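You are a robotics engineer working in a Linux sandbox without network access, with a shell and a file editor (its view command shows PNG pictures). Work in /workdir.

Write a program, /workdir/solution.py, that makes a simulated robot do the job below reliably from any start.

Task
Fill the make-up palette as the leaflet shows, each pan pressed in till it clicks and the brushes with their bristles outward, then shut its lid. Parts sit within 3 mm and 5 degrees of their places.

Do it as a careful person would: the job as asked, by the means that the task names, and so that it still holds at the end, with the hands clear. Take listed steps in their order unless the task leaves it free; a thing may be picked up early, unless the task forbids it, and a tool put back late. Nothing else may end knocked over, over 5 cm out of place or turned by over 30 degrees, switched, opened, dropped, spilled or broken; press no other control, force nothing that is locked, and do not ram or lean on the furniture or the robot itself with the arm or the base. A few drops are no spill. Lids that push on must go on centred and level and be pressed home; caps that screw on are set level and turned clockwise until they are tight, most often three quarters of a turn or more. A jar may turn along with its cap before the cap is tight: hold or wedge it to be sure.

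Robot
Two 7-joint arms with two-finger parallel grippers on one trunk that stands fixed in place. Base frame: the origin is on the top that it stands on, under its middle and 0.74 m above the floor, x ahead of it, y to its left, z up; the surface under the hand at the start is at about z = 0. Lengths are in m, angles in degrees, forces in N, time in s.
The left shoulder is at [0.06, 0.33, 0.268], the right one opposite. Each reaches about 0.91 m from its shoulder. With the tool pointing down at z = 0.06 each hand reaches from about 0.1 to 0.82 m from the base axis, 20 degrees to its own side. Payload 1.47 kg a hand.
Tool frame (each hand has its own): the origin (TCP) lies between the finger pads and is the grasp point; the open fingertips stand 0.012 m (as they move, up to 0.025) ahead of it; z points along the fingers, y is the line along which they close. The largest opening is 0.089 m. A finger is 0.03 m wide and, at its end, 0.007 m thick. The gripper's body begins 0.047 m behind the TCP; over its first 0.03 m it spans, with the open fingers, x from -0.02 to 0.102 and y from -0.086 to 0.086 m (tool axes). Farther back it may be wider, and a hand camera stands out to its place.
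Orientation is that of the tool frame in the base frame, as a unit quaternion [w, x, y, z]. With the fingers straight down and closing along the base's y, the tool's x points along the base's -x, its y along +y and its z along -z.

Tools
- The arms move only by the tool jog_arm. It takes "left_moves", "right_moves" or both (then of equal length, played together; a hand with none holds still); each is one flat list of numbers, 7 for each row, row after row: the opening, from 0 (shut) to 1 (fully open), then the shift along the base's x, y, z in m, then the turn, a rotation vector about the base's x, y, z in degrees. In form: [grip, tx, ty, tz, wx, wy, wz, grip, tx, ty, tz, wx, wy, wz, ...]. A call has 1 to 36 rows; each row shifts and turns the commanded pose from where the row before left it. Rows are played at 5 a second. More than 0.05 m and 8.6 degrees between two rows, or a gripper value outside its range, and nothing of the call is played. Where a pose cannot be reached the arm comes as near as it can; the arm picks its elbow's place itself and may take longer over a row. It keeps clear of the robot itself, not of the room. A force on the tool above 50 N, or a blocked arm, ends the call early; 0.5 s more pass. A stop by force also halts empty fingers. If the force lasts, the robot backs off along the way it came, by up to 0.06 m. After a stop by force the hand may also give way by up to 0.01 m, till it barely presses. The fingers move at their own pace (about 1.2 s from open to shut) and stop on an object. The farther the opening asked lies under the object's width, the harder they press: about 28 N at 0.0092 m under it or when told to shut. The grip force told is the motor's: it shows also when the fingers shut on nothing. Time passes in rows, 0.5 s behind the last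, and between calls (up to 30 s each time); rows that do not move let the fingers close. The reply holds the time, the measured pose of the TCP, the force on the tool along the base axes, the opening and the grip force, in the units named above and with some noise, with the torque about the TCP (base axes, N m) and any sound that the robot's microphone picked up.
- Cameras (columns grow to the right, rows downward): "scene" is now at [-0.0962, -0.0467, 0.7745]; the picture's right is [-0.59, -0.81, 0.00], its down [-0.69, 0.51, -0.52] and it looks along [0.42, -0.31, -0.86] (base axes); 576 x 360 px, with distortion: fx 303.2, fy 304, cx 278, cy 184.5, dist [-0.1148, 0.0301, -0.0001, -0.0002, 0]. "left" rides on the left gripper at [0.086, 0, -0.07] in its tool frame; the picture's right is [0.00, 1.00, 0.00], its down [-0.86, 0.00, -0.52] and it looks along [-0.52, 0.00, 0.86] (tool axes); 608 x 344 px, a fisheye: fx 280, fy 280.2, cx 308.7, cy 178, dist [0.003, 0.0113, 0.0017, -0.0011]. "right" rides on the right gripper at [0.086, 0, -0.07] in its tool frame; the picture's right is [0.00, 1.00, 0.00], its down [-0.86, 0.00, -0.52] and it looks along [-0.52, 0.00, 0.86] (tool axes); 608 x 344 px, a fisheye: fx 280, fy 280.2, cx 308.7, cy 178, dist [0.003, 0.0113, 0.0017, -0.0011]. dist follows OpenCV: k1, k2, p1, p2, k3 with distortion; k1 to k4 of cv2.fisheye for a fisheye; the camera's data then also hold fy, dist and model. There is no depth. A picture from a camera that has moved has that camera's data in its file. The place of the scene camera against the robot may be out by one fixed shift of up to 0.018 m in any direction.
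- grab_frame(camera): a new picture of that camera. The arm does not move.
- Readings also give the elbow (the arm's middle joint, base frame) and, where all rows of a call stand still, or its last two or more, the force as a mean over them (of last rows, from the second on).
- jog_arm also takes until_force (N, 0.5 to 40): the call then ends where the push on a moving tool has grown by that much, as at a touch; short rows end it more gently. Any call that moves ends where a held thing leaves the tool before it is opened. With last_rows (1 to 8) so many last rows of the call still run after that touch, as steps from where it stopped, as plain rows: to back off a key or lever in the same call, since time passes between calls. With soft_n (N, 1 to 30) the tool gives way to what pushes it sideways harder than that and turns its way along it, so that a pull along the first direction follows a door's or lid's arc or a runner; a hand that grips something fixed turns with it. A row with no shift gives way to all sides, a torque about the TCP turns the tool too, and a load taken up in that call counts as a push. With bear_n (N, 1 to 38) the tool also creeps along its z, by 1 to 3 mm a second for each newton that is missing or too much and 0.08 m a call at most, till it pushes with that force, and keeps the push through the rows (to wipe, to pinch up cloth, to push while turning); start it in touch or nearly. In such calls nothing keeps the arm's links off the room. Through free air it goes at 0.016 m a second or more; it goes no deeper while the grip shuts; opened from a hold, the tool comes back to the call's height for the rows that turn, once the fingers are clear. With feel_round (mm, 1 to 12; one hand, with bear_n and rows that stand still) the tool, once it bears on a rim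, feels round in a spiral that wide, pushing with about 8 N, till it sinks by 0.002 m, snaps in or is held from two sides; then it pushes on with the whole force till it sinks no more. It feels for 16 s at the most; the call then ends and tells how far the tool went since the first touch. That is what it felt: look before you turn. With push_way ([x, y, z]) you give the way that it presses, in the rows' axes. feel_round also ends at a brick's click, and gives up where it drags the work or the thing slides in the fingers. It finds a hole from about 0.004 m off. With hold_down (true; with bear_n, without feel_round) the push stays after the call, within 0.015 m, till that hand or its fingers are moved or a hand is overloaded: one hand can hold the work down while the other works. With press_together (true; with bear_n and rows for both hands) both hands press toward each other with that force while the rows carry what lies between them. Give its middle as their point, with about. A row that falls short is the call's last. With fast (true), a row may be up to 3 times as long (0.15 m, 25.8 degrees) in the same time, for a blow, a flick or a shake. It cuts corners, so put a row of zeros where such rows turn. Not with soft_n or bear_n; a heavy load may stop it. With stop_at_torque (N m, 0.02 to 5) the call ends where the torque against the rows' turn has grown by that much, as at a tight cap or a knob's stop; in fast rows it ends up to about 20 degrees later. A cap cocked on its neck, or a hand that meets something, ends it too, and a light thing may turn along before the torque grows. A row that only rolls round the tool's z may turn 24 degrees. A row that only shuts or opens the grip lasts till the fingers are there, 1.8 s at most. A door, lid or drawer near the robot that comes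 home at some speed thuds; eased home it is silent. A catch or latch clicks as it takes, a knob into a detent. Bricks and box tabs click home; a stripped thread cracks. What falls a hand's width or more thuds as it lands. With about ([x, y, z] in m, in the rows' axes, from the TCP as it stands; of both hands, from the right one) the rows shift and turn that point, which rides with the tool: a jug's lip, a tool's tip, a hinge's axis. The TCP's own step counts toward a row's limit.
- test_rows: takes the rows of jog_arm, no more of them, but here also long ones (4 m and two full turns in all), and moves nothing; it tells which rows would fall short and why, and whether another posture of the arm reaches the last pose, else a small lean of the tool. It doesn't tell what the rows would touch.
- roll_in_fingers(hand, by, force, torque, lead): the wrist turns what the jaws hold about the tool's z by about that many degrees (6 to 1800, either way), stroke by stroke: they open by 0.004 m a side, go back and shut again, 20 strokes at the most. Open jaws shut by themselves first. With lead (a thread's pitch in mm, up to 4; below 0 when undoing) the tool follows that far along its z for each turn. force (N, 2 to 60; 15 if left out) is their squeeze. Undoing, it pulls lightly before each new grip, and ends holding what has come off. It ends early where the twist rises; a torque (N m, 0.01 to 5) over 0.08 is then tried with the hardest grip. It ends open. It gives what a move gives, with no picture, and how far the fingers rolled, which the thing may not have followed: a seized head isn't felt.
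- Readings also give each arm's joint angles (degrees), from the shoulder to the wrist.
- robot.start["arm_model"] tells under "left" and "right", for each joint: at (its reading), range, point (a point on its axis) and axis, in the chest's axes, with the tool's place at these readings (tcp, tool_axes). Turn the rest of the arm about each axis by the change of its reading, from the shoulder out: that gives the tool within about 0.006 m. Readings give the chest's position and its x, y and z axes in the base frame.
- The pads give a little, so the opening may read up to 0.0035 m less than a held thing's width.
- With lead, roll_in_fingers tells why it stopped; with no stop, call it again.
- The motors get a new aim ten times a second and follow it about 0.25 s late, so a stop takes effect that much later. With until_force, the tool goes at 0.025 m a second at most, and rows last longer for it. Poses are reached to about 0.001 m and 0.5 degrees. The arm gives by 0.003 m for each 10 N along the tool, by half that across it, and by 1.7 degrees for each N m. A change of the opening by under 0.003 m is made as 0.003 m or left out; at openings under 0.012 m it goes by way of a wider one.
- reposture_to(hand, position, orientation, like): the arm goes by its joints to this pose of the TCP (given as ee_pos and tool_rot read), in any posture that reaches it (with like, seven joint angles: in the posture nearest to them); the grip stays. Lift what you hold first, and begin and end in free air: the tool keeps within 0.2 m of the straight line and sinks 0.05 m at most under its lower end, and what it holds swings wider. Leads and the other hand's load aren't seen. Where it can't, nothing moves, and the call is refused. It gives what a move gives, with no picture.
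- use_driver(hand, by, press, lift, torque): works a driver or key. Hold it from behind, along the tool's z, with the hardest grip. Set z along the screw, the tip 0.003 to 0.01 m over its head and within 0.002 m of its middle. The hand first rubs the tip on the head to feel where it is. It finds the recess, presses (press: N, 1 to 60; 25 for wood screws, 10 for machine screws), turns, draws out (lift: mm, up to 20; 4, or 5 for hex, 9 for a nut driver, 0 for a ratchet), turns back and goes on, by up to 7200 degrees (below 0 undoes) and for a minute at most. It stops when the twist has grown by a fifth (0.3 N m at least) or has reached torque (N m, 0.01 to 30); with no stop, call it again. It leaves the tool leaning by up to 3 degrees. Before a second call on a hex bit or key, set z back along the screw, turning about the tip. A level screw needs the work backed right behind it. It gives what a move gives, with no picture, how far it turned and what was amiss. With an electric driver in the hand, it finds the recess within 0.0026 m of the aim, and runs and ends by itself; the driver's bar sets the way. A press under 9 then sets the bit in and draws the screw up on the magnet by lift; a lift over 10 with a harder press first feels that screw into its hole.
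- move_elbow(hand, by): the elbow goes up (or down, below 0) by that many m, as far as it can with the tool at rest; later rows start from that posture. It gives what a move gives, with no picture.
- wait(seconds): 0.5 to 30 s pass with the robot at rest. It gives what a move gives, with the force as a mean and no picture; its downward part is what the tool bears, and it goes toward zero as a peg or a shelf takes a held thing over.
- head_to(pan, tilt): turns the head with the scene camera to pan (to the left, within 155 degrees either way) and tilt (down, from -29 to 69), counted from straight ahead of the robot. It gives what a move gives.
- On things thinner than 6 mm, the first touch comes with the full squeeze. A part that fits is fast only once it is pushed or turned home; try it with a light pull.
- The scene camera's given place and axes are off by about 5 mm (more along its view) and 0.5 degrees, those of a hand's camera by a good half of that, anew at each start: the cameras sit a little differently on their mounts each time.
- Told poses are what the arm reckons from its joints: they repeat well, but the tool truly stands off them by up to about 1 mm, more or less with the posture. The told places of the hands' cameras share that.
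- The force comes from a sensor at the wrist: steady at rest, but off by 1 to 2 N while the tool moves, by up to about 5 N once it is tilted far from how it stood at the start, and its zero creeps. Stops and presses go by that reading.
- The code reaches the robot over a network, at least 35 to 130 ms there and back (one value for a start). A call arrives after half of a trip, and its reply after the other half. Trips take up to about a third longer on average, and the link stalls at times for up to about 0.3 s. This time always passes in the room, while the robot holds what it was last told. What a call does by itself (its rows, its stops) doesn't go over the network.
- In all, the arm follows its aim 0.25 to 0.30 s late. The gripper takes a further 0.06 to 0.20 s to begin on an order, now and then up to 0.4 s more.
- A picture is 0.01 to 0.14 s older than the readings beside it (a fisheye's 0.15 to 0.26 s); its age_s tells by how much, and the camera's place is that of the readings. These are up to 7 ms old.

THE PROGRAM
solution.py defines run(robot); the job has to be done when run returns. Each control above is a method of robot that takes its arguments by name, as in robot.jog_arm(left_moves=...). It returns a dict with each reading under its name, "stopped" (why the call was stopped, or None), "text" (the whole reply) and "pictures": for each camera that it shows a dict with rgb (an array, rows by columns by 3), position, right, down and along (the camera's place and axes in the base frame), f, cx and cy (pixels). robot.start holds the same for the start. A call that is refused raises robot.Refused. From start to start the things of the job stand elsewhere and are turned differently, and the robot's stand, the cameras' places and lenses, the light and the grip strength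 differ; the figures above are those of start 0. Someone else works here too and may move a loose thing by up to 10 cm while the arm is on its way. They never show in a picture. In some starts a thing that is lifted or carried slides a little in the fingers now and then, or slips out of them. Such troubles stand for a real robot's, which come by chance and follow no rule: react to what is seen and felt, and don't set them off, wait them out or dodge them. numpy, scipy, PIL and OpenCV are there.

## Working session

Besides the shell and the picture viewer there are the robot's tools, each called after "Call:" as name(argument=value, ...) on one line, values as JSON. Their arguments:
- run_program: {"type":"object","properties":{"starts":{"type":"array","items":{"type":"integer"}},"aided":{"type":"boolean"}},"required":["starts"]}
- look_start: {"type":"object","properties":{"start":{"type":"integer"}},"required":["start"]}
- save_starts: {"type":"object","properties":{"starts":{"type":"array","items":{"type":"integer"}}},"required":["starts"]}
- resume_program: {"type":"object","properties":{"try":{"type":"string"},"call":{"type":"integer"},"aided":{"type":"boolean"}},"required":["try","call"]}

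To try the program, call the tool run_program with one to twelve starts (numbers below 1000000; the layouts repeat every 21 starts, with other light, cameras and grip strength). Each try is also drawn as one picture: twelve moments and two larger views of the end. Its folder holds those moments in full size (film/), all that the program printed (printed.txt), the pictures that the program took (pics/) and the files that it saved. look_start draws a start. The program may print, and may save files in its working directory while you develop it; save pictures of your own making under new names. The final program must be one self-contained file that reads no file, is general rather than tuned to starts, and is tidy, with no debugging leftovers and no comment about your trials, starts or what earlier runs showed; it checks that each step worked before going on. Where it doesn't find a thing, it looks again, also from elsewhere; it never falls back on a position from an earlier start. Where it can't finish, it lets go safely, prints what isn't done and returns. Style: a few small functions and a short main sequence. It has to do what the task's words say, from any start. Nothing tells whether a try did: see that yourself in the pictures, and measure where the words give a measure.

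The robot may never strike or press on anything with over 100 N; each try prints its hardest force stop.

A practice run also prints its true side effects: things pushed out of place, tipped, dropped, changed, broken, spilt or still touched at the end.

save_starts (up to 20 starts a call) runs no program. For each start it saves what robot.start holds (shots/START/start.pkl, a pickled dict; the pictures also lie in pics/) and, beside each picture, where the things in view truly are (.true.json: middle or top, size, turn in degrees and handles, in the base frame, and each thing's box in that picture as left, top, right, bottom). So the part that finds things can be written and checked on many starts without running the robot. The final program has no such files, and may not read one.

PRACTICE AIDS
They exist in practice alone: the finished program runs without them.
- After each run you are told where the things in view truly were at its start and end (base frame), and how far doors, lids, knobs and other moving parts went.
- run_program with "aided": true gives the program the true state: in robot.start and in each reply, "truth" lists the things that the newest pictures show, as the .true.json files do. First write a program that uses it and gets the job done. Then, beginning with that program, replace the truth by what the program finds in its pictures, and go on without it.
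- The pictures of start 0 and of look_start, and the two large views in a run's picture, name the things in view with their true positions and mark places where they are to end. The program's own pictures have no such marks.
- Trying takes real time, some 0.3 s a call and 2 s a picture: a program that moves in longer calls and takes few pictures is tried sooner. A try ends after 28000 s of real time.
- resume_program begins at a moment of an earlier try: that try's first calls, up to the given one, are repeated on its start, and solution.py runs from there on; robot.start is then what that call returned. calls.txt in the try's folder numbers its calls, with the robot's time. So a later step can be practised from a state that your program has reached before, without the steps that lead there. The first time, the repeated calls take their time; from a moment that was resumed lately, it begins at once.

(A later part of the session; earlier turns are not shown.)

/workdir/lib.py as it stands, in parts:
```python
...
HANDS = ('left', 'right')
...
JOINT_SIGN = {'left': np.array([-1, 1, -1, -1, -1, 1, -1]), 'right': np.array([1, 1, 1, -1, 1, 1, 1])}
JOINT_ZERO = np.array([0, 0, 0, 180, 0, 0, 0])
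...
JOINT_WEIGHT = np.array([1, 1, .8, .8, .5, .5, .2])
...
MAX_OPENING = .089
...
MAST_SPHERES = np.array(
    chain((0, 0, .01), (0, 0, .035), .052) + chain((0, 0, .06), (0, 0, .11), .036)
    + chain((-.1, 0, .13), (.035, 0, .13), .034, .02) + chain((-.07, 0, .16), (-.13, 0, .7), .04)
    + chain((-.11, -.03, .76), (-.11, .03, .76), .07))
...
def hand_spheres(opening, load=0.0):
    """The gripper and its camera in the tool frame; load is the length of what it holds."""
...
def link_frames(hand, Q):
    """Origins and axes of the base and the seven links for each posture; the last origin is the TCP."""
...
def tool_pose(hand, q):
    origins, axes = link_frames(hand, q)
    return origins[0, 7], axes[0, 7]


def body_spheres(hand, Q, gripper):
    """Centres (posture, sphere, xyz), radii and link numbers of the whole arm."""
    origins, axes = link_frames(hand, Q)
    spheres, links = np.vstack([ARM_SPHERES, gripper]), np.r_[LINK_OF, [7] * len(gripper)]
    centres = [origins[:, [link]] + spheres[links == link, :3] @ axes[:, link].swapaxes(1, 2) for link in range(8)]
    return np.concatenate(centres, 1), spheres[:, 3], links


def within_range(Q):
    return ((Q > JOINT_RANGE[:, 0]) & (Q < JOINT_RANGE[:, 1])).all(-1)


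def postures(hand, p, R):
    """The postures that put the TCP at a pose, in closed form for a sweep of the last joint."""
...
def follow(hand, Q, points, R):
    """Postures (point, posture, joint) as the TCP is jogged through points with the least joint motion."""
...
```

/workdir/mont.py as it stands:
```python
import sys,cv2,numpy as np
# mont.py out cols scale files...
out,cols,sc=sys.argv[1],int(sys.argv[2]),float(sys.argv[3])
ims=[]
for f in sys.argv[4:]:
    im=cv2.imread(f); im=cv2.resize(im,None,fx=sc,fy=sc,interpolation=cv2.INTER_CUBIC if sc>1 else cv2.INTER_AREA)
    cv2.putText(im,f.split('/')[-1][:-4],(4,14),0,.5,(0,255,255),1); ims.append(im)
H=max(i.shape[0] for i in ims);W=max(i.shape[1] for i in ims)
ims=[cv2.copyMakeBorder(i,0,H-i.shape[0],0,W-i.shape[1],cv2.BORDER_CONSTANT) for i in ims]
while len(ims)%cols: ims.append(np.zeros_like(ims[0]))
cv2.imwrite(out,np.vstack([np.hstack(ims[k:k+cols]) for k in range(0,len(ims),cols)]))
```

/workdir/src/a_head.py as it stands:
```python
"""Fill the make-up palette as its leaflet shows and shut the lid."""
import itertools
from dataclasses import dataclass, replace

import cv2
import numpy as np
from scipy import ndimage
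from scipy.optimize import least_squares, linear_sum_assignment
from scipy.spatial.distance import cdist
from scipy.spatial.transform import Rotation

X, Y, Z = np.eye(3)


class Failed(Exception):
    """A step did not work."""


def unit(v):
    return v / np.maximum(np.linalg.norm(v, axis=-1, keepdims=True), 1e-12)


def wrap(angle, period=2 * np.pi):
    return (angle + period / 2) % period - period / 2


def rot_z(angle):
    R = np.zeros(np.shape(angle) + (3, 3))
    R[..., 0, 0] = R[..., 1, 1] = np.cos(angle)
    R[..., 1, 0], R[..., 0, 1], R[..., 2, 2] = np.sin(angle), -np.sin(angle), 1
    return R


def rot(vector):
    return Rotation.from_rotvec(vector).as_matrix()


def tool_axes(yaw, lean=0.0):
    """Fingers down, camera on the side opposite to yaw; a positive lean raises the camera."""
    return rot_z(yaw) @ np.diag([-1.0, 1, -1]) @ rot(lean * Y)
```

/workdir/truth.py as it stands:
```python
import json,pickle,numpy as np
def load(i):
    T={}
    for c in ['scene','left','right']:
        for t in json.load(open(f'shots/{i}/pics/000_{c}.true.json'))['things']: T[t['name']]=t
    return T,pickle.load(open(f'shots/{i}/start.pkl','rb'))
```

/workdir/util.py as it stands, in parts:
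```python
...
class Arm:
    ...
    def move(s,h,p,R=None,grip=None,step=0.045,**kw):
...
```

```bash
cd /workdir/src && cat > c_world.py <<'E'

# ---------------------------------------------------------------- the work

PALETTE_SIZE = np.array([.244, .136, .013])
HINGE = np.array([0, .07, .013])
LID_LENGTH, LID_DEPTH, LID_OPEN = .138, .012, np.radians(140)
SEAT = .008
SIZES = {'square': np.array([.03, .03, .012]), 'round': np.array([.042, .042, .012]),
         'brush': np.array([.1, .01, .01])}
BACK_ROW = ('champagne', 'gilt', 'copper', 'cocoa', 'plum', 'petal')
FRONT_ROW = ('frost', 'slate', 'moss', 'lagoon', 'navy', 'poppy')
COLUMNS = (-.0986, -.063, -.0274, .0082, .0438, .0916)
# The leaflet, in its order: each part's shape, place and turn in the palette's frame (y toward the hinge).
LEAFLET = {name: ('round' if name == row[-1] else 'square', (x, y), 0.0)
           for row, y in ((BACK_ROW, .04), (FRONT_ROW, -.04)) for name, x in zip(row, COLUMNS)}
LEAFLET.update({'pink brush': ('brush', (-.0575, 0), np.pi), 'white brush': ('brush', (.0575, 0), 0.0)})


@dataclass
class Thing:
    """Something that lies flat: the middle of its underside and its turn (a brush: toward its bristles)."""
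    name: str
    shape: str
    foot: np.ndarray
    yaw: float

    @property
    def size(self):
        return SIZES.get(self.shape, PALETTE_SIZE)

    def at(self, offset):
        return self.foot + np.asarray(offset) @ rot_z(self.yaw).T

    def box(self):
        return self.at(self.size[2] / 2 * Z), rot_z(self.yaw), self.size / 2


def place_of(name, palette):
    shape, (x, y), yaw = LEAFLET[name]
    return Thing(name, shape, palette.at((x, y, SEAT)), palette.yaw + yaw)


def lid_frame(palette, angle):
    """The hinge's middle and the lid's axes: along the hinge, from the free edge to it, and outward."""
    return palette.at(HINGE), rot_z(palette.yaw) @ rot(-angle * X)


def box_distance(points, box):
    centre, axes, half = box
    over = abs((points - centre) @ axes) - half
    return np.linalg.norm(np.maximum(over, 0), axis=-1) + np.minimum(over.max(-1), 0)


GRID_CORNER, GRID_STEP, GRID_SHAPE = np.array([-.2, -1.0, 0]), .01, (105, 180, 45)


class World:
    """What the arms have to keep clear of."""

    def __init__(self):
        self.wall = -np.inf
        self.field = None
        self.palette = None
        self.lid = LID_OPEN
        self.parts = {}
        self.posture = {}

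    def set_heights(self, heights):
        levels = np.arange(GRID_SHAPE[2]) * GRID_STEP
        self.field = (ndimage.distance_transform_edt(levels >= heights[..., None]) - .5) * GRID_STEP

    def boxes(self, skip):
        boxes = {name: part.box() for name, part in self.parts.items()}
        if self.palette:
            hinge, axes = lid_frame(self.palette, self.lid)
            half = np.array([PALETTE_SIZE[0], LID_LENGTH, LID_DEPTH]) / 2
            boxes.update(palette=self.palette.box(), lid=(hinge + axes @ (half * (0, -1, 1)), axes, half))
        return [box for name, box in boxes.items() if name not in skip]

    def room(self, centres, radii, skip):
        """Clearance of spheres from the wall, the table, the surroundings and the work."""
        cells = np.moveaxis((centres - GRID_CORNER) / GRID_STEP, -1, 0)
        around = np.maximum(ndimage.map_coordinates(self.field, cells, order=1, mode='nearest'),
                            centres[..., 2] - .3)
        work = np.full(centres.shape[:-1], .05) + radii
        low = centres[..., 2] - radii < .2
        for box in self.boxes(skip):
            work[low] = np.minimum(work[low], box_distance(centres[low], box))
        gaps = (centres[..., 1] - self.wall - .008, centres[..., 2], around, work)
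        return np.stack([(gap - radii).min(-1) for gap in gaps], -1)

    def clearance(self, hand, Q, gripper, skip=()):
        """Spare distance (posture, kind of obstacle) beyond a margin that grows with the thickness of the link."""
        centres, radii, links = body_spheres(hand, Q, gripper)
        padded = radii + np.minimum(.25 * radii, .012)
        other = HANDS[hand == 'left']
        idle, idle_radii, _ = body_spheres(other, self.posture[other], hand_spheres(MAX_OPENING))
        fixed = np.vstack([np.c_[idle[0], idle_radii], MAST_SPHERES])
        moving = links >= 2
        robot = (cdist(centres[:, moving].reshape(-1, 3), fixed[:, :3]) - fixed[:, 3]).min(1)
        robot = (robot.reshape(len(centres), -1) - padded[moving]).min(1)
        for outer, inner in ((links >= 6, links <= 2), (links == 7, (links == 3) | (links == 4))):
            apart = np.linalg.norm(centres[:, outer, None] - centres[:, None, inner], axis=-1)
            robot = np.minimum(robot, (apart - padded[outer, None] - radii[inner]).min((1, 2)))
        return np.c_[self.room(centres[:, moving], padded[moving], skip), robot]

    def hand_fits(self, points, R, gripper, skip):
        centres = points[:, None] + gripper[:, :3] @ R.T
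        return self.room(centres, gripper[:, 3] * 1.25, skip).min() >= 0

    def reach(self, hand, points, R, gripper, skip=()):
        """The cost and first posture of the best way to jog the TCP through points, or None."""
        if not self.hand_fits(points, R, gripper, skip):
            return None
        Q = postures(hand, points[-1], R)
        if not len(Q):
            return None
        cost = (.15 * abs(Q - self.posture[hand]) @ JOINT_WEIGHT + .3 * abs(Q[:, 2]) + .3 * abs(Q[:, 4])
                + 4 * np.maximum(.25 - Q[:, 3], 0))
        order = np.argsort(cost)
        for batch in np.array_split(order, len(order) // 24 + 1):
            batch = batch[self.clearance(hand, Q[batch], gripper, skip).min(1) >= 0]
            if not len(batch):
                continue
            track = follow(hand, Q[batch], points[::-1], R)
            spare = self.clearance(hand, track.reshape(-1, 7), gripper, skip).reshape(len(points), -1, 5).min(0)
            smooth = abs(np.diff(track, axis=0, prepend=track[:1])).max((0, 2)) < .25
            fine = (spare.min(1) >= 0) & within_range(track).all(0) & smooth
            if fine.any():
                total = cost[batch] + 25 * np.maximum(.03 - spare[:, [0, 2, 4]], 0).sum(1)
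                best = np.argmin(np.where(fine, total, np.inf))
                return total[best], track[-1, best]
        return None

    def route(self, hand, goal, gripper, skip=()):
        """Postures between which the joints can go straight to the goal, from a lazily checked road map."""
        start, random = self.posture[hand], np.random.default_rng(0)
        needed = np.minimum(self.clearance(hand, np.array([start, goal]), gripper, skip).min(0) - .003, .012)

        def free(Q):
            return (self.clearance(hand, Q, gripper, skip) >= needed).all(1) & within_range(Q * .98)

        nodes = [start, goal]
        for q in (start, goal):
            p, R = tool_pose(hand, q)
            nodes += list(follow(hand, q[None], p + np.arange(.03, .25, .03)[:, None] * Z, R)[1::2, 0])
        nodes, checked = np.array(nodes), {}
        for spread in (0, .15, .3, .5, .7, 1, 1):
            if spread:
                extra = start + random.random((120, 1)) * (goal - start) + random.normal(0, spread, (120, 7))
                nodes = np.vstack([nodes, extra[free(extra)][:40]])
            length = cdist(nodes * JOINT_WEIGHT, nodes * JOINT_WEIGHT) + .15
            for (i, j), is_free in checked.items():
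                length[i, j] = length[j, i] = length[i, j] * is_free
            for _ in range(120):
                previous = dijkstra(length, indices=1, return_predecessors=True)[1]
                path = [0]
                while path[-1] > 1 or len(path) == 1:
                    path.append(previous[path[-1]])
                if path[-1] < 0:
                    break
                for i, j in zip(path, path[1:]):
                    if (i, j) not in checked:
                        checked[i, j] = all(free(Q).all() for Q in between(nodes[i], nodes[j]))
                    if not checked[i, j]:
                        length[i, j] = length[j, i] = 0
                        break
                else:
                    return nodes[path]
        raise Failed(f'no free way for the {hand} arm')


def between(a, b):
    """Postures on the straight way from a to b: a coarse batch, then the rest."""
    count = int(abs(b - a) @ (.6, .6, .4, .5, .25, .25, .1) / .02) + 8
    Q = np.linspace(a, b, count)
    return Q[3::6], Q

E
cat > d_arm.py <<'E'

# ---------------------------------------------------------------- moving

PARK = {'left': np.radians([60, -20, 0, 75, 0, 95, 0]), 'right': np.radians([0, -20, 0, 140, 0, 90, 0])}


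def hops(hand, a, b):
    """Cut a straight joint move into pieces in which the tool stays near a straight line."""
    for count in itertools.count(int(abs(b - a)[:6].max() / 1.4) + 1):
        tcp = link_frames(hand, np.linspace(a, b, 8 * count + 1))[0][:, 7]
        pieces = [tcp[i:i + 9] for i in range(0, 8 * count, 8)]
        if all(np.linalg.norm(p - np.linspace(p[0], p[-1], 9), axis=1).max() < .12
               and min(p[0, 2], p[-1, 2]) - p[:, 2].min() < .025 for p in pieces):
            return np.linspace(a, b, count + 1)[1:]


class Arms:
    """Both arms: one works while the other stays parked."""

    def __init__(self, robot, world):
        self.robot, self.world, self.reading = robot, world, {}
        self.opening = {hand: MAX_OPENING for hand in HANDS}
        self.load = 0.0
        self.note(robot.start)

    def note(self, reply):
        self.reading = reply
        for hand in HANDS:
            angles = JOINT_SIGN[hand] * np.array(reply[hand + '_joint angles']) + JOINT_ZERO
            self.world.posture[hand] = np.radians(angles)
        return reply

    def pose(self, hand):
        w, *xyz = self.reading[hand + '_tool_rot']
        return np.array(self.reading[hand + '_ee_pos']), Rotation.from_quat([*xyz, w]).as_matrix()

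    def width(self, hand):
        return self.reading[hand + '_width']

    def jog(self, hand, points=(), opening=None, step=.04, **stops):
        """Move the TCP in straight lines through points; with none, only the fingers move."""
        if opening is not None:
            self.opening[hand] = opening
        shifts = [] if len(points) else [np.zeros(3)]
        for leg in np.diff([self.pose(hand)[0], *points], axis=0):
            count = int(np.linalg.norm(leg) / step) + 1
            shifts += [leg / count] * count
        rows = [float(value) for shift in shifts for value in (self.opening[hand] / MAX_OPENING, *shift, 0, 0, 0)]
        return self.note(self.robot.jog_arm(**{hand + '_moves': rows}, **stops))

    def hop(self, hand, q, pose):
        x, y, z, w = Rotation.from_matrix(pose[1]).as_quat()
        like = (np.degrees(q) - JOINT_ZERO) * JOINT_SIGN[hand]
        try:
            reply = self.note(self.robot.reposture_to(hand=hand, position=pose[0].tolist(),
                                                      orientation=[w, x, y, z], like=like.tolist()))
        except self.robot.Refused as refusal:
            raise Failed(f'the {hand} arm refused a move: {refusal}')
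        if reply['stopped']:
            raise Failed(reply['stopped'])
        return abs(self.world.posture[hand] - q).max() < .15

    def travel(self, hand, goal, skip=()):
        """Go by the joints to a posture, around everything known; plan anew where the arm strays."""
        for _ in range(3):
            path = self.world.route(hand, goal, hand_spheres(self.width(hand), self.load), skip)
            if all(self.hop(hand, q, tool_pose(hand, q)) for a, b in zip(path, path[1:]) for q in hops(hand, a, b)):
                return
        raise Failed(f'the {hand} arm did not keep to its way')

    def park(self, hand):
        if abs(self.world.posture[hand] - PARK[hand])[:6].max() > .15:
            self.travel(hand, np.r_[PARK[hand][:6], self.world.posture[hand][6]])

    def picture(self, camera):
        return self.robot.grab_frame(camera=camera)['pictures'][camera]

E
sed -i 's/from scipy.spatial.distance import cdist/from scipy.sparse.csgraph import dijkstra\nfrom scipy.spatial.distance import cdist/' a_head.py
cd /workdir; cat src/[a-d]_*.py > lib.py; cat > t1.py <<'E'
from lib import *
from truth import load
import time
class R: pass
for i in range(20):
    T,d=load(i); r=R(); r.start=d
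    w=World(); w.set_heights(np.full(GRID_SHAPE[:2],.0)); a=Arms(r,w)
    hd=T.get('header card'); w.wall=-.485 if hd is None else hd['centre'][1]-.86
    t=time.time(); out=[]
    for h in HANDS:
        g=np.r_[PARK[h][:6],w.posture[h][6]]
        path=w.route(h,g,hand_spheres(.089)); out.append((len(path),sum(len(hops(h,x,y)) for x,y in zip(path,path[1:])), np.round(min(link_frames(h,np.linspace(x,y,20))[0][:,7,2].min() for x,y in zip(path,path[1:])),2)))
        w.posture[h]=g
    print(i,out,round(time.time()-t,2))
for h in HANDS: print(tool_pose(h,PARK[h]),w.clearance(h,PARK[h],hand_spheres(.089)))
E
python3 t1.py
```

```text
0 [(2, 2, np.float64(0.32)), (2, 2, np.float64(0.29))] 0.05
1 [(2, 2, np.float64(0.24)), (2, 2, np.float64(0.3))] 0.04
2 [(2, 2, np.float64(0.32)), (2, 2, np.float64(0.32))] 0.04
3 [(2, 2, np.float64(0.24)), (2, 2, np.float64(0.29))] 0.04
4 [(2, 2, np.float64(0.24)), (2, 2, np.float64(0.33))] 0.04
5 [(2, 2, np.float64(0.27)), (2, 2, np.float64(0.34))] 0.04
6 [(2, 2, np.float64(0.27)), (2, 2, np.float64(0.32))] 0.04
7 [(2, 2, np.float64(0.32)), (2, 2, np.float64(0.29))] 0.04
8 [(2, 2, np.float64(0.33)), (2, 2, np.float64(0.24))] 0.05
9 [(2, 2, np.float64(0.24)), (2, 2, np.float64(0.31))] 0.04
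10 [(2, 2, np.float64(0.35)), (2, 2, np.float64(0.29))] 0.04
11 [(2, 2, np.float64(0.33)), (2, 1, np.float64(0.34))] 0.04
12 [(2, 2, np.float64(0.27)), (2, 2, np.float64(0.31))] 0.04
13 [(2, 2, np.float64(0.31)), (2, 2, np.float64(0.25))] 0.04
14 [(2, 2, np.float64(0.3)), (2, 2, np.float64(0.29))] 0.04
15 [(2, 2, np.float64(0.26)), (2, 2, np.float64(0.28))] 0.04
16 [(2, 2, np.float64(0.27)), (2, 2, np.float64(0.31))] 0.04
17 [(2, 2, np.float64(0.31)), (2, 2, np.float64(0.31))] 0.04
18 [(2, 2, np.float64(0.24)), (2, 2, np.float64(0.33))] 0.04
19 [(2, 2, np.float64(0.33)), (2, 2, np.float64(0.29))] 0.04
(array([0.23978204, 0.64139162, 0.42154193]), array([[ 5.00000000e-01,  8.66025404e-01, -1.02916631e-16],
       [ 8.66025404e-01, -5.00000000e-01, -4.66801036e-17],
       [-3.94407671e-17, -6.54867813e-17, -1.00000000e+00]])) [[0.66443833 0.2        1.29106857 0.05       0.17896919]]
(array([ 0.31134735, -0.33      ,  0.89664335]), array([[ 3.42020143e-01, -9.51212337e-17,  9.39692621e-01],
       [-3.12550815e-16, -1.00000000e+00,  1.25332908e-17],
       [ 9.39692621e-01, -2.97988333e-16, -3.42020143e-01]])) [[0.016      0.2        0.70542106 0.05       0.1835388 ]]
```

```bash
cd /workdir; cat > dev_util.py <<'E'


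import pickle, time
def save(name, arms, camera):
    r = arms.robot.grab_frame(camera=camera); p = r['pictures'][camera]
    pickle.dump((p, {k: v for k, v in arms.reading.items() if k not in ('pictures', 'truth', 'arm_model')}, r.get('truth')), open(name + '.pkl', 'wb'))
    for t in r.get('truth') or []: TRUTH[t['name']] = t
    return p
TRUTH = {}
def extra(r):
    return {k: v for k, v in r.items() if not k.startswith(('left_', 'right_', 'chest', 'head', 'text', 'truth', 'pictures', 'clock', 'right joints', 'left joints')) and v is not None}
def brief(r, h):
    return f"t={r['clock']} p={r[h+'_ee_pos']} F={r[h+'_force']} w={r[h+'_width']} {extra(r)}"
CAM = np.array([.086, 0, -.07])
def view(arms, hand, target, dist, yaws, leans=(15, 0, 30)):
    w = arms.world; best = None
    for lean in leans:
        for yaw in yaws:
            R = tool_axes(np.radians(yaw), np.radians(lean))
            p = np.array(target) - dist * (R @ np.array([-np.sin(.36), 0, np.cos(.36)])) - R @ CAM
            r = w.reach(hand, p[None], R, hand_spheres(arms.width(hand)))
            if r and (best is None or r[0] < best[0]): best = r
        if best: break
    if best is None: print('no view', hand, target, yaws); return False
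    arms.travel(hand, best[1]); return True
def begin(robot, pre=False):
    w = World(); a = Arms(robot, w)
    H = np.full(GRID_SHAPE[:2], .12); H[52:] = .27; w.set_heights(H)
    for t in robot.start.get('truth') or []: TRUTH[t['name']] = t
    for k, (pan, tilt) in enumerate(((0, 69), (-50, 62), (45, 55))):
        if pre or 'header card' not in TRUTH:
            a.note(robot.head_to(pan=pan, tilt=tilt)); save('pre%d' % k, a, 'scene')
    w.wall = TRUTH['header card']['centre'][1] - .86 if 'header card' in TRUTH else -.485
    for h in HANDS:
        a.travel(h, w.posture[h] + np.radians([0, 0, 0, 18, 0, 18, 0])); a.park(h)
    return w, a
E
cat > dev_run.py <<'E'

def run(robot):
    t0 = time.time()
    w, a = begin(robot, True)
    for k, (pan, tilt) in enumerate(((45, 62), (0, 69), (-45, 62))):
        a.note(robot.head_to(pan=pan, tilt=tilt)); save('scene%d' % k, a, 'scene')
    c = TRUTH['make-up palette']['centre']
    for h, s in (('left', 1), ('right', -1)):
        for k, (x, y, yaws) in enumerate(((.12, .22, (180, 150, 210)), (.27, 0, (90, -90, 120, -120)), (.42, .22, (0, 30, -30)))):
            if view(a, h, (x, max(c[1] + s * y, w.wall + .12), 0), .42, yaws): save('%s%d' % (h, k), a, h)
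        a.park(h)
    print('wall', w.wall, 'real', round(time.time() - t0), extra(a.reading))
    pickle.dump(TRUTH, open('truth.pkl', 'wb'))
E
cat src/[a-d]_*.py dev_util.py dev_run.py > solution.py
```

```text
(no output)
```

Call:
run_program(starts=[0,1,5], aided=true)

```text
start 0: the program ran to its end; ended at 52 s after 34 calls; force stops 0; side effects: none; picture: runs/011_start0/film.png
truly, at the start (base frame, m): make-up palette middle [0.279, -0.269, 0.007], turned -84.0 degrees; pink eye brush middle [0.391, -0.011, 0.005], turned -121.0 degrees; white eye brush middle [0.328, -0.606, 0.005], turned 36.0 degrees; champagne eye shadow pan middle [0.342, -0.495, 0.006], turned 13.0 degrees; gilt eye shadow pan middle [0.041, -0.136, 0.006], turned -178.0 degrees; copper eye shadow pan middle [0.161, -0.374, 0.006], turned -166.0 degrees; cocoa eye shadow pan middle [0.168, 0.064, 0.006], turned 139.0 degrees; plum eye shadow pan middle [0.283, 0.048, 0.006], turned 149.0 degrees; frost eye shadow pan middle [0.05, -0.451, 0.006], turned -108.0 degrees; slate eye shadow pan middle [0.389, -0.102, 0.006], turned 6.0 degrees; moss eye shadow pan middle [0.41, -0.532, 0.006], turned -177.0 degrees; lagoon eye shadow pan middle [0.22, -0.524, 0.006], turned 28.0 degrees; navy eye shadow pan middle [0.11, -0.191, 0.006], turned 138.0 degrees; petal blush pan middle [0.141, -0.597, 0.006], turned -133.0 degrees; poppy blush pan middle [0.144, -0.003, 0.006], turned -153.0 degrees; header card middle [0.401, 0.175, 0.104], turned -90.0 degrees
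truly, at the end (base frame, m): make-up palette middle [0.279, -0.269, 0.007], turned -84.0 degrees; pink eye brush middle [0.391, -0.011, 0.005], turned -121.0 degrees; white eye brush middle [0.328, -0.606, 0.005], turned 36.0 degrees; champagne eye shadow pan middle [0.342, -0.495, 0.006], turned 13.0 degrees; gilt eye shadow pan middle [0.041, -0.136, 0.006], turned -178.0 degrees; copper eye shadow pan middle [0.161, -0.374, 0.006], turned -166.0 degrees; cocoa eye shadow pan middle [0.168, 0.064, 0.006], turned 139.0 degrees; plum eye shadow pan middle [0.283, 0.048, 0.006], turned 149.0 degrees; frost eye shadow pan middle [0.05, -0.451, 0.006], turned -108.0 degrees; slate eye shadow pan middle [0.389, -0.102, 0.006], turned 6.0 degrees; moss eye shadow pan middle [0.41, -0.532, 0.006], turned -177.0 degrees; lagoon eye shadow pan middle [0.22, -0.524, 0.006], turned 28.0 degrees; navy eye shadow pan middle [0.11, -0.191, 0.006], turned 138.0 degrees; petal blush pan middle [0.141, -0.597, 0.006], turned -133.0 degrees; poppy blush pan middle [0.144, -0.003, 0.006], turned -153.0 degrees; violet tester lipstick middle [0.221, 0.656, 0.043], turned -90.0 degrees
truly, parts that move: make-up palette lid turns from 0 (shut) to 140 (open) degrees: 140 at the start, 140 to 140 on the way, 140 at the end
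wall -0.685 real 80 {}

start 1: the program crashed; ended at 24 s after 19 calls; force stops 0; side effects: none; picture: runs/011_start1/film.png
truly, at the start (base frame, m): make-up palette middle [0.278, -0.069, 0.007], turned -108.0 degrees; pink eye brush middle [0.233, 0.129, 0.005], turned 169.0 degrees; white eye brush middle [0.273, -0.375, 0.005], turned 6.0 degrees; champagne eye shadow pan middle [0.173, -0.247, 0.006], turned -168.0 degrees; gilt eye shadow pan middle [0.221, 0.218, 0.006], turned -13.0 degrees; copper eye shadow pan middle [0.442, -0.268, 0.006], turned -40.0 degrees; cocoa eye shadow pan middle [0.049, 0.195, 0.006], turned -109.0 degrees; plum eye shadow pan middle [0.3, 0.231, 0.006], turned -43.0 degrees; frost eye shadow pan middle [0.042, -0.244, 0.006], turned 26.0 degrees; slate eye shadow pan middle [0.402, 0.13, 0.006], turned 61.0 degrees; moss eye shadow pan middle [0.388, -0.241, 0.006], turned -4.0 degrees; lagoon eye shadow pan middle [0.319, -0.449, 0.006], turned 176.0 degrees; navy eye shadow pan middle [0.114, 0.171, 0.006], turned 15.0 degrees; petal blush pan middle [0.278, -0.258, 0.006], turned 158.0 degrees; poppy blush pan middle [0.089, -0.035, 0.006], turned -8.0 degrees; header card middle [0.401, 0.375, 0.104], turned -90.0 degrees
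truly, at the end (base frame, m): make-up palette middle [0.278, -0.069, 0.007], turned -108.0 degrees; pink eye brush middle [0.233, 0.129, 0.005], turned 169.0 degrees; white eye brush middle [0.273, -0.375, 0.005], turned 6.0 degrees; champagne eye shadow pan middle [0.173, -0.247, 0.006], turned -168.0 degrees; gilt eye shadow pan middle [0.221, 0.218, 0.006], turned -13.0 degrees; copper eye shadow pan middle [0.442, -0.268, 0.006], turned -40.0 degrees; cocoa eye shadow pan middle [0.049, 0.195, 0.006], turned -109.0 degrees; plum eye shadow pan middle [0.3, 0.231, 0.006], turned -43.0 degrees; frost eye shadow pan middle [0.042, -0.244, 0.006], turned 26.0 degrees; slate eye shadow pan middle [0.402, 0.13, 0.006], turned 61.0 degrees; moss eye shadow pan middle [0.388, -0.241, 0.006], turned -4.0 degrees; lagoon eye shadow pan middle [0.319, -0.449, 0.006], turned 176.0 degrees; navy eye shadow pan middle [0.114, 0.171, 0.006], turned 15.0 degrees; petal blush pan middle [0.278, -0.258, 0.006], turned 158.0 degrees; poppy blush pan middle [0.089, -0.035, 0.006], turned -8.0 degrees; stepped side panel middle [0.294, 0.335, 0.058], turned -90.0 degrees
truly, parts that move: make-up palette lid turns from 0 (shut) to 140 (open) degrees: 140 at the start, 140 to 140 on the way, 140 at the end
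Traceback (most recent call last):
  File "solution.py", line 478, in run
    if view(a, h, (x, max(c[1] + s * y, w.wall + .12), 0), .42, yaws): save('%s%d' % (h, k), a, h)
       ~~~~^^^^^^^^^^^^^^^^^^^^^^^^^^^^^^^^^^^^^^^^^^^^^^^^^^^^^^^^^^
  File "solution.py", line 457, in view
    arms.travel(hand, best[1]); return True
    ~~~~~~~~~~~^^^^^^^^^^^^^^^
  File "solution.py", line 421, in travel
    path = self.world.route(hand, goal, hand_spheres(self.width(hand), self.load), skip)
  File "solution.py", line 347, in route
    raise Failed(f'no free way for the {hand} arm')
<run_path>.Failed: no free way for the left arm

start 5: the program ran to its end; ended at 56 s after 36 calls; force stops 0; side effects: none; picture: runs/011_start5/film.png
truly, at the start (base frame, m): make-up palette middle [0.265, -0.439, 0.007], turned -105.0 degrees; pink eye brush middle [0.315, -0.081, 0.005], turned 24.0 degrees; white eye brush middle [0.086, -0.561, 0.005], turned -87.0 degrees; champagne eye shadow pan middle [0.259, -0.749, 0.006], turned -128.0 degrees; gilt eye shadow pan middle [0.298, -0.269, 0.006], turned 109.0 degrees; copper eye shadow pan middle [0.024, -0.633, 0.006], turned -53.0 degrees; cocoa eye shadow pan middle [0.483, -0.11, 0.006], turned -156.0 degrees; plum eye shadow pan middle [0.146, -0.26, 0.006], turned 85.0 degrees; frost eye shadow pan middle [0.398, -0.654, 0.006], turned 170.0 degrees; slate eye shadow pan middle [0.207, -0.212, 0.006], turned -158.0 degrees; moss eye shadow pan middle [-0.005, -0.515, 0.006], turned -12.0 degrees; lagoon eye shadow pan middle [0.34, -0.62, 0.006], turned -109.0 degrees; navy eye shadow pan middle [0.111, -0.078, 0.006], turned 89.0 degrees; petal blush pan middle [0.095, -0.687, 0.006], turned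 109.0 degrees; poppy blush pan middle [0.327, -0.182, 0.006], turned 110.0 degrees; header card middle [0.401, 0.075, 0.104], turned -90.0 degrees
truly, at the end (base frame, m): make-up palette middle [0.265, -0.439, 0.007], turned -105.0 degrees; pink eye brush middle [0.315, -0.081, 0.005], turned 24.0 degrees; white eye brush middle [0.086, -0.561, 0.005], turned -87.0 degrees; champagne eye shadow pan middle [0.259, -0.749, 0.006], turned -128.0 degrees; gilt eye shadow pan middle [0.298, -0.269, 0.006], turned 109.0 degrees; copper eye shadow pan middle [0.024, -0.633, 0.006], turned -53.0 degrees; cocoa eye shadow pan middle [0.483, -0.11, 0.006], turned -156.0 degrees; plum eye shadow pan middle [0.146, -0.26, 0.006], turned 85.0 degrees; frost eye shadow pan middle [0.398, -0.654, 0.006], turned 170.0 degrees; slate eye shadow pan middle [0.207, -0.212, 0.006], turned -158.0 degrees; moss eye shadow pan middle [-0.005, -0.515, 0.006], turned -12.0 degrees; lagoon eye shadow pan middle [0.34, -0.62, 0.006], turned -109.0 degrees; navy eye shadow pan middle [0.111, -0.078, 0.006], turned 89.0 degrees; petal blush pan middle [0.095, -0.687, 0.006], turned 109.0 degrees; poppy blush pan middle [0.327, -0.182, 0.006], turned 110.0 degrees; ruby tester lipstick middle [0.273, 0.608, 0.043], turned -90.0 degrees
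truly, parts that move: make-up palette lid turns from 0 (shut) to 140 (open) degrees: 140 at the start, 140 to 140 on the way, 140 at the end
wall -0.785 real 78 {}
```

```bash
cd /workdir; cat > dump.py <<'E'
import sys,pickle,cv2,numpy as np
# dump.py out cols scale pkl...
out,cols,sc=sys.argv[1],int(sys.argv[2]),float(sys.argv[3]); ims=[]
for f in sys.argv[4:]:
    im=np.ascontiguousarray(pickle.load(open(f,'rb'))[0]['rgb'][...,::-1]); im=cv2.copyMakeBorder(im,0,360-im.shape[0],0,608-im.shape[1],0)
    im=cv2.resize(im,None,fx=sc,fy=sc,interpolation=cv2.INTER_CUBIC if sc>1 else cv2.INTER_AREA)
    cv2.putText(im,f[5:-4],(4,14),0,.5,(0,255,255),1); ims.append(im)
while len(ims)%cols: ims.append(np.zeros_like(ims[0]))
cv2.imwrite(out,np.vstack([np.hstack(ims[k:k+cols]) for k in range(0,len(ims),cols)]))
E
d=runs/011_start5; python3 dump.py pics/m.png 3 1 $d/pre?.pkl $d/scene?.pkl $d/left?.pkl $d/right?.pkl; ls runs/011_start1; python3 - <<'E'
import pickle
from lib import *
p,rd,t=pickle.load(open('runs/011_start1/left0.pkl','rb'))
print(rd['left_joint angles'],rd['left_ee_pos'])
E
```

```text
calls.txt
film
film.png
pics
pre0.pkl
pre1.pkl
pre2.pkl
printed.txt
scene0.pkl
scene1.pkl
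scene2.pkl
solution.pyTraceback (most recent call last):
  File "<stdin>", line 3, in <module>
FileNotFoundError: [Errno 2] No such file or directory: 'runs/011_start1/left0.pkl'
```

View /workdir/pics/m.png

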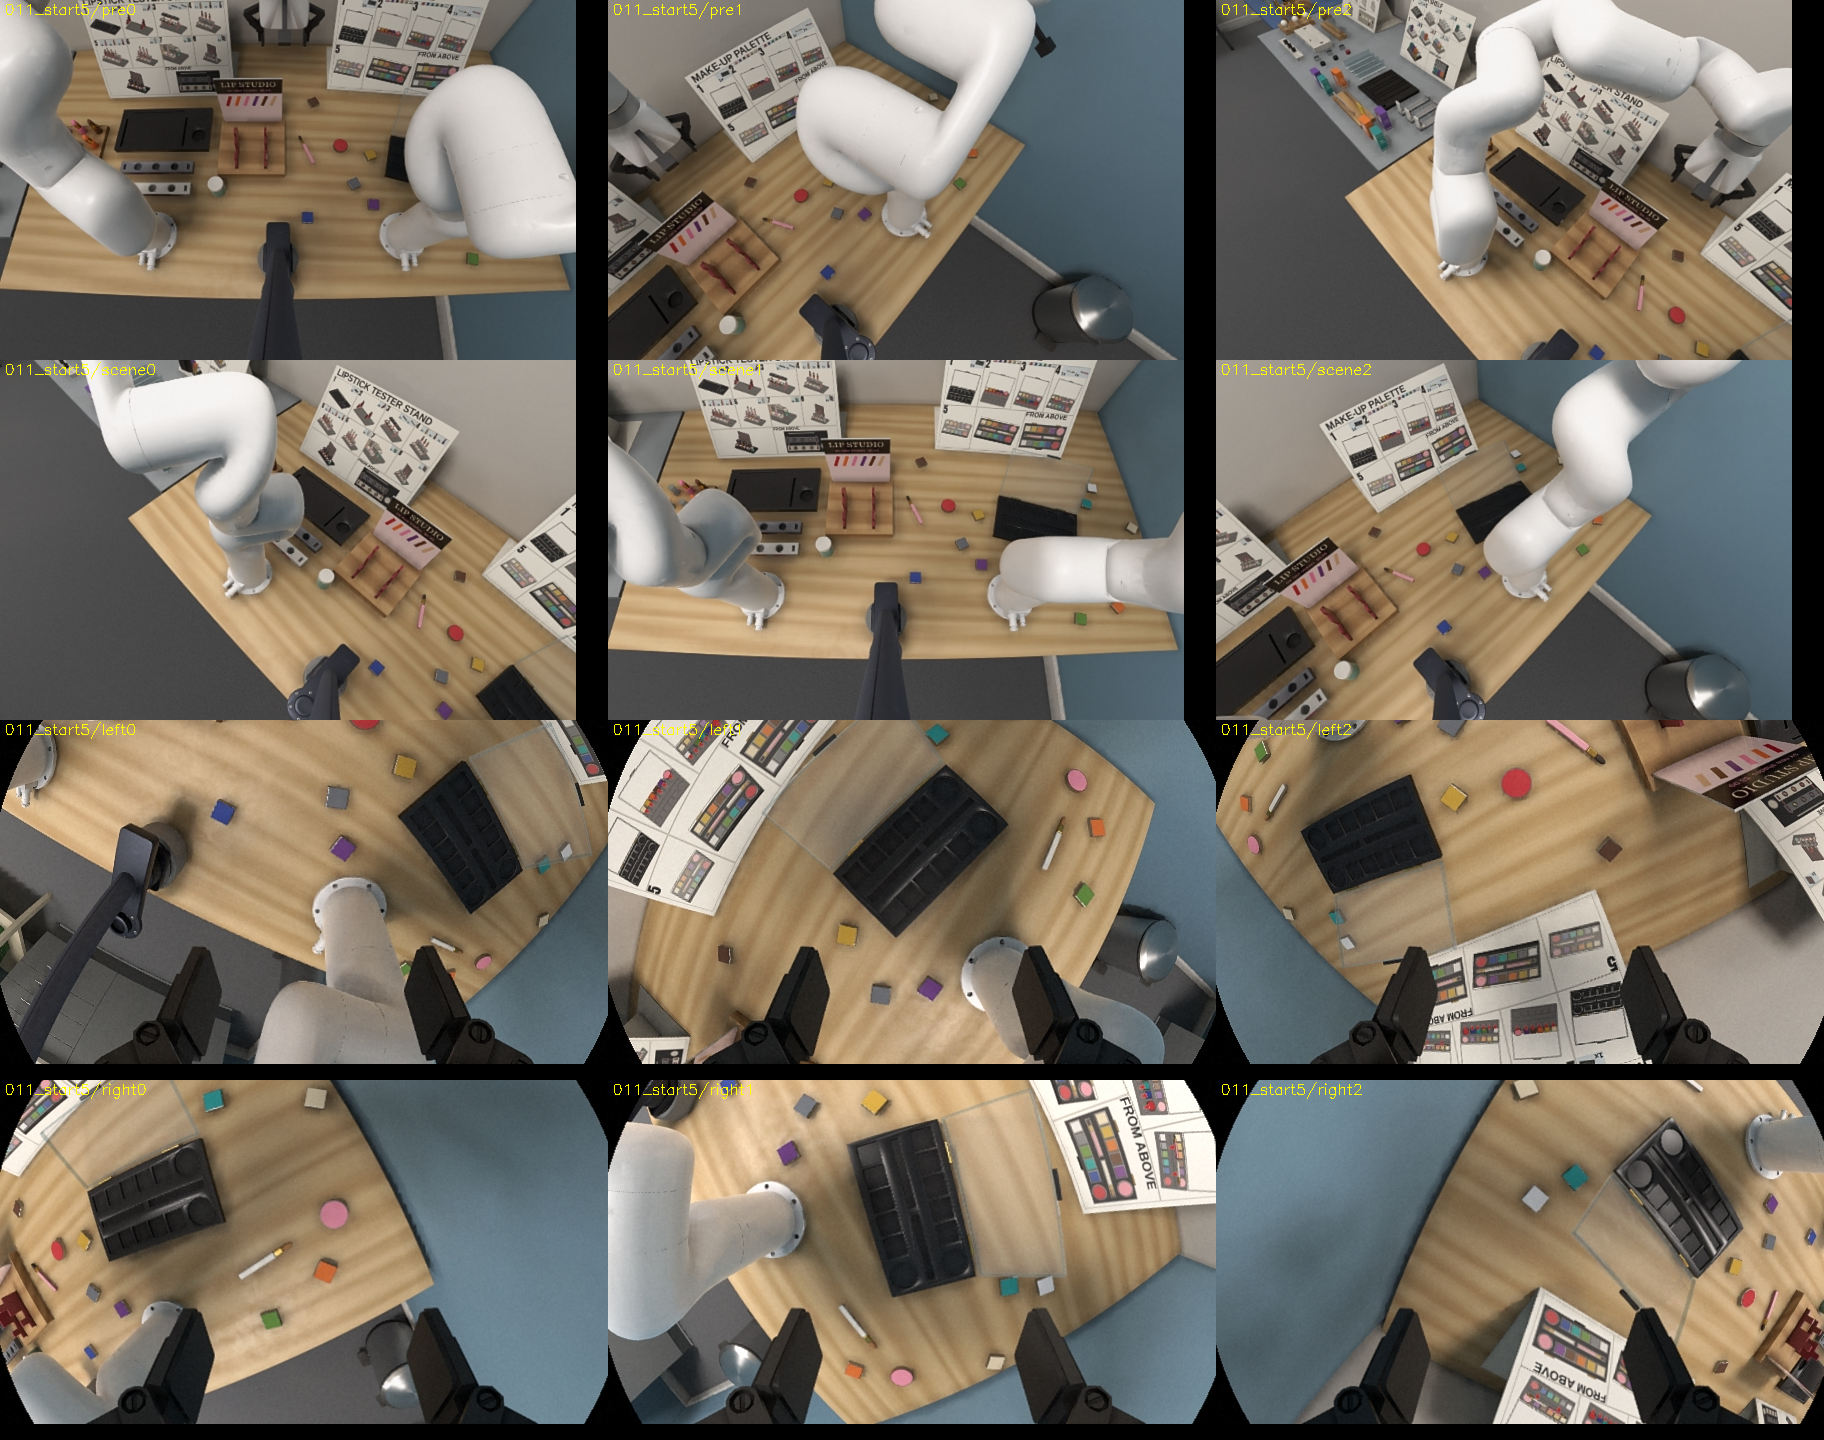

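```bash
cd /workdir; cat > fake.py <<'E'
"""Kinematic stand-in for the robot, for offline planning tests."""
import numpy as np, pickle
from scipy.spatial.transform import Rotation
class Fake:
    class Refused(Exception): pass
    def __init__(s, L, start):
        s.L=L; s.start=start; s.r={k:v for k,v in start.items() if k!='pictures'}; s.n=0; s.dist=0
        s.q={h:np.radians(L.JOINT_SIGN[h]*np.array(start[h+'_joint angles'])+L.JOINT_ZERO) for h in L.HANDS}
    def reply(s,h):
        p,R=s.L.tool_pose(h,s.q[h]); x,y,z,w=Rotation.from_matrix(R).as_quat(); s.n+=1
        s.r=dict(s.r); s.r.update({h+'_joint angles':list((np.degrees(s.q[h])-s.L.JOINT_ZERO)*s.L.JOINT_SIGN[h]),h+'_ee_pos':list(p),h+'_tool_rot':[w,x,y,z]}); return s.r
    def reposture_to(s,hand,position,orientation,like):
        q=np.radians(s.L.JOINT_SIGN[hand]*np.array(like)+s.L.JOINT_ZERO); s.dist+=abs(q-s.q[hand]).max(); s.q[hand]=q; return s.reply(hand)
    def jog_arm(s,**k):
        h='left' if 'left_moves' in k else 'right'; rows=np.reshape(k[h+'_moves'],(-1,7)); p,R=s.L.tool_pose(h,s.q[h])
        s.q[h]=s.L.follow(h,s.q[h][None],p+np.cumsum(rows[:,1:4],0),R)[-1,0]; s.r[h+'_width']=rows[-1,0]*.089; return s.reply(h)
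E
cat > t1.py <<'E'
import lib
from lib import *
from truth import load
from fake import Fake
import time
exec(open('dev_util.py').read())
T,d=load(1); TRUTH.update(T); r=Fake(lib,d); w,a=begin(r)
R=None
old=w.route
def route(h,g,*k):
    print(np.round(np.degrees(g)),np.round(tool_pose(h,g)[0],3),np.round(w.clearance(h,g,k[0]),3)); t=time.time()
    try: p=old(h,g,*k); print(len(p))
    finally: print(time.time()-t)
    return p
w.route=route
view(a,'left',(.12,.15,0),.42,(180,150,210))
E
python3 t1.py
```

```text
[ 107. -104.   10.   47.   -2.  162.  132.] [0.099 0.162 0.328] [[0.434 0.159 0.044 0.05  0.024]]
2
0.025138139724731445
```

```bash
cd /workdir; tail -5 runs/011_start1/calls.txt; ls runs/011_start1/film; python3 mont.py pics/m.png 2 1 runs/011_start1/film/1[01]*.png; cat >> t1.py <<'E'
q0=np.r_[PARK['left'][:6],np.radians(159)]; g=w.posture['left']
for q in hops('left',q0,g): print(np.round(np.degrees(q)),np.round(tool_pose('left',q)[0],3),np.round(w.clearance('left',q,hand_spheres(.089)),3))
E
python3 t1.py
```

```text
15 16.9 s grab_frame
16 18.5 s head_to
17 18.6 s grab_frame
18 20.4 s reposture_to
19 24.4 s reposture_to
00_0s.png
01_1s.png
02_3s.png
03_3s.png
04_5s.png
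05_11s.png
06_15s.png
07_17s.png
08_19s.png
09_19s.png
10_24s.png
11_24s.png
[ 107. -104.   10.   47.   -2.  162.  132.] [0.099 0.162 0.328] [[0.434 0.159 0.044 0.05  0.024]]
2
0.026653289794921875
[ 84. -62.   5.  61.  -1. 129. 146.] [0.054 0.393 0.451] [[0.504 0.2   0.085 0.05  0.058]]
[ 107. -104.   10.   47.   -2.  162.  132.] [0.099 0.162 0.328] [[0.434 0.159 0.044 0.05  0.024]]
```

View /workdir/pics/m.png

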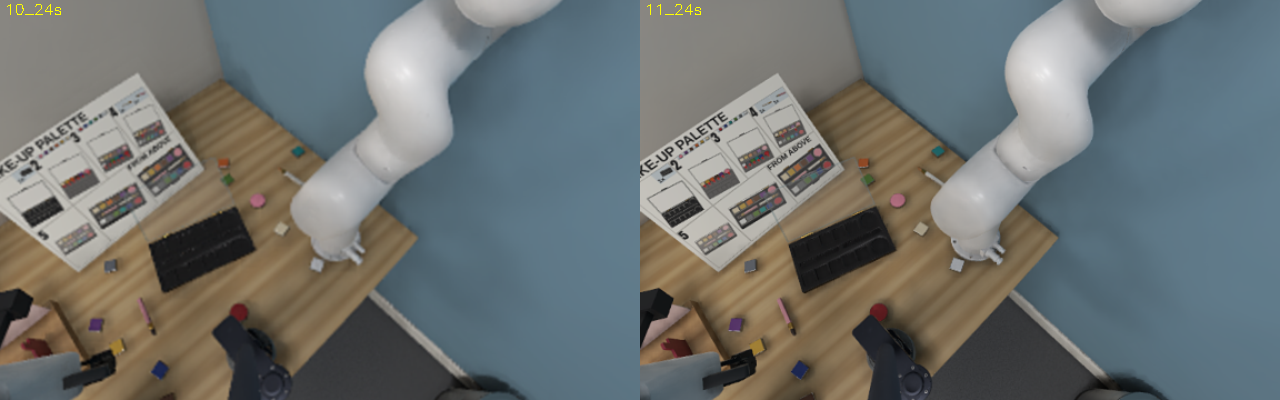

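```bash
cd /workdir; python3 - <<'E'
from truth import *
T,d=load(1)
for h in ('left','right'): print([j['range'] for j in d['arm_model'][h]['joints']] if 'joints' in d['arm_model'][h] else d['arm_model'][h])
E
cat >> dev_util.py <<'E'
LOG = []
def log(*a):
    with open('log.txt', 'a') as f: print(*a, file=f)
def deg(q): return np.round(np.degrees(q)).astype(int).tolist()
_hop = Arms.hop
def hop(self, hand, q, pose):
    q0 = self.world.posture[hand].copy(); t0 = self.reading['clock']; res = 'exc'
    try:
        res = _hop(self, hand, q, pose); return res
    except Failed as e:
        res = str(e); raise
    finally:
        q1 = self.world.posture[hand]; LOG.append((hand, q0, q, q1.copy(), res, dict(self.world.posture), self.width(hand)))
        log('hop', hand, deg(q), np.round(pose[0], 3), 'dev', deg(q1 - q), 'T %.1f' % (self.reading['clock'] - t0), res, {k: v for k, v in extra(self.reading).items() if 'so far' not in k})
Arms.hop = hop
def truth_world(w):
    H = np.zeros(GRID_SHAPE[:2]); gx, gy = np.meshgrid(*[GRID_CORNER[k] + np.arange(GRID_SHAPE[k]) * GRID_STEP for k in (0, 1)], indexing='ij')
    for n, t in TRUTH.items():
        if 'size' not in t: continue
        yaw = np.radians(t.get('yaw', 0)); foot = np.array([*t['centre'][:2], t['foot_top_z'][0]]); k = n.split()[0]
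        if n == 'make-up palette': w.palette = Thing('palette', 'palette', foot, yaw)
        elif n.endswith('eye brush'): w.parts[k + ' brush'] = Thing(k + ' brush', 'brush', foot, yaw)
        elif k in LEAFLET and n.endswith(' pan'): w.parts[k] = Thing(k, LEAFLET[k][0], foot, yaw)
        else:
            u = (gx - foot[0]) * np.cos(yaw) + (gy - foot[1]) * np.sin(yaw); v = -(gx - foot[0]) * np.sin(yaw) + (gy - foot[1]) * np.cos(yaw)
            top = t['foot_top_z'][1]
            if 'leaflet' in n and WEDGE: top = np.minimum(top, .02 + (t['size'][1] / 2 - abs(v)) * 2.75)
            H = np.maximum(H, top * ((abs(u) < t['size'][0] / 2 + .005) & (abs(v) < t['size'][1] / 2 + .005)))
    hy = w.wall + .86
    H = np.maximum(H, .04 * ((abs(gx - .31) < .105) & (abs(gy - hy) < .1)))
    H[gx > .83] = .4
    w.set_heights(H); return H
WEDGE = True
E
cat > dev_run.py <<'E'

def run(robot):
    t0 = time.time()
    w, a = begin(robot)
    for k, (pan, tilt) in enumerate(((30, 55), (-20, 60))):
        a.note(robot.head_to(pan=pan, tilt=tilt)); save('scene%d' % k, a, 'scene')
    truth_world(w)
    h = 'left' if w.wall > -.6 else 'right'
    rng = np.random.default_rng(1); n = 0
    a.jog(h, opening=.04)
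    while time.time() - t0 < 330:
        p = np.array([rng.uniform(-.03, .3), rng.uniform(-.3, .28) if h == 'left' else rng.uniform(-.7, 0), .05])
        R = tool_axes(rng.uniform(-np.pi, np.pi), np.radians(rng.choice([0, 0, 20, 35, 50])))
        pts = np.linspace(p + .015 * Z - .06 * R[:, 2], p, 4)
        r = w.reach(h, pts, R, hand_spheres(.04))
        if not r: continue
        try:
            a.travel(h, r[1]); n += 1
            pred = follow(h, w.posture[h][None], pts, R)[-1, 0]
            rep = a.jog(h, [p]); log('jog', deg(pred), 'dev', deg(w.posture[h] - pred), np.round(w.clearance(h, pred, hand_spheres(.04)), 3), extra(rep))
            a.jog(h, [pts[0]])
        except Failed as e: log('FAILED', e)
    pickle.dump(LOG, open('hops.pkl', 'wb'))
    print(n, 'real', round(time.time() - t0), extra(a.reading))
E
cat src/[a-d]_*.py dev_util.py dev_run.py > solution.py
```

```text
{'at': [62.93, -14.06, -47.29, 124.63, -11.31, 65.45, -158.76], 'range': [[-175.0, 175.0], [-116.0, 118.0], [-175.0, 175.0], [-3.0, 181.0], [-175.0, 175.0], [-95.0, 178.0], [-175.0, 175.0]], 'point': [[0.06, 0.33, 0.0], [0.06, 0.33, 0.0], [0.0276, 0.3934, 0.2843], [0.0777, 0.3802, 0.2929], [0.4029, 0.2699, 0.2197], [0.4029, 0.2699, 0.2197], [0.4737, 0.2423, 0.1227]], 'axis': [[0.0, 0.0, -1.0], [0.8905, 0.455, 0.0], [0.1106, -0.2163, -0.97], [0.2797, 0.9434, -0.1785], [-0.8476, 0.3299, 0.4156], [0.3627, 0.9319, -0.0002], [0.0001, 0.0001, 1.0]], 'slides': [False, False, False, False, False, False, False], 'tcp': [0.4737, 0.2423, -0.0271], 'tool_axes': [[-1.0, 0.0004, 0.0001], [0.0004, 1.0, -0.0001], [-0.0001, -0.0001, -1.0]]}
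{'at': [42.99, -15.21, -17.3, 120.4, -4.59, 74.23, -152.43], 'range': [[-175.0, 175.0], [-116.0, 118.0], [-175.0, 175.0], [-3.0, 181.0], [-175.0, 175.0], [-95.0, 178.0], [-175.0, 175.0]], 'point': [[0.06, -0.33, 0.0], [0.06, -0.33, 0.0], [0.0038, -0.3824, 0.2828], [0.0498, -0.3609, 0.2959], [0.3636, -0.2043, 0.277], [0.3636, -0.2043, 0.277], [0.4309, -0.1692, 0.18]], 'axis': [[0.0, 0.0, 1.0], [-0.6819, 0.7314, 0.0], [-0.1919, -0.1789, 0.965], [-0.4413, 0.894, 0.078], [0.8532, 0.4449, -0.2722], [-0.4621, 0.8868, 0.001], [-0.0009, 0.0006, -1.0]], 'slides': [False, False, False, False, False, False, False], 'tcp': [0.4307, -0.1691, 0.0302], 'tool_axes': [[-1.0, 0.0008, 0.0009], [0.0008, 1.0, 0.0006], [-0.0009, 0.0006, -1.0]]}
```

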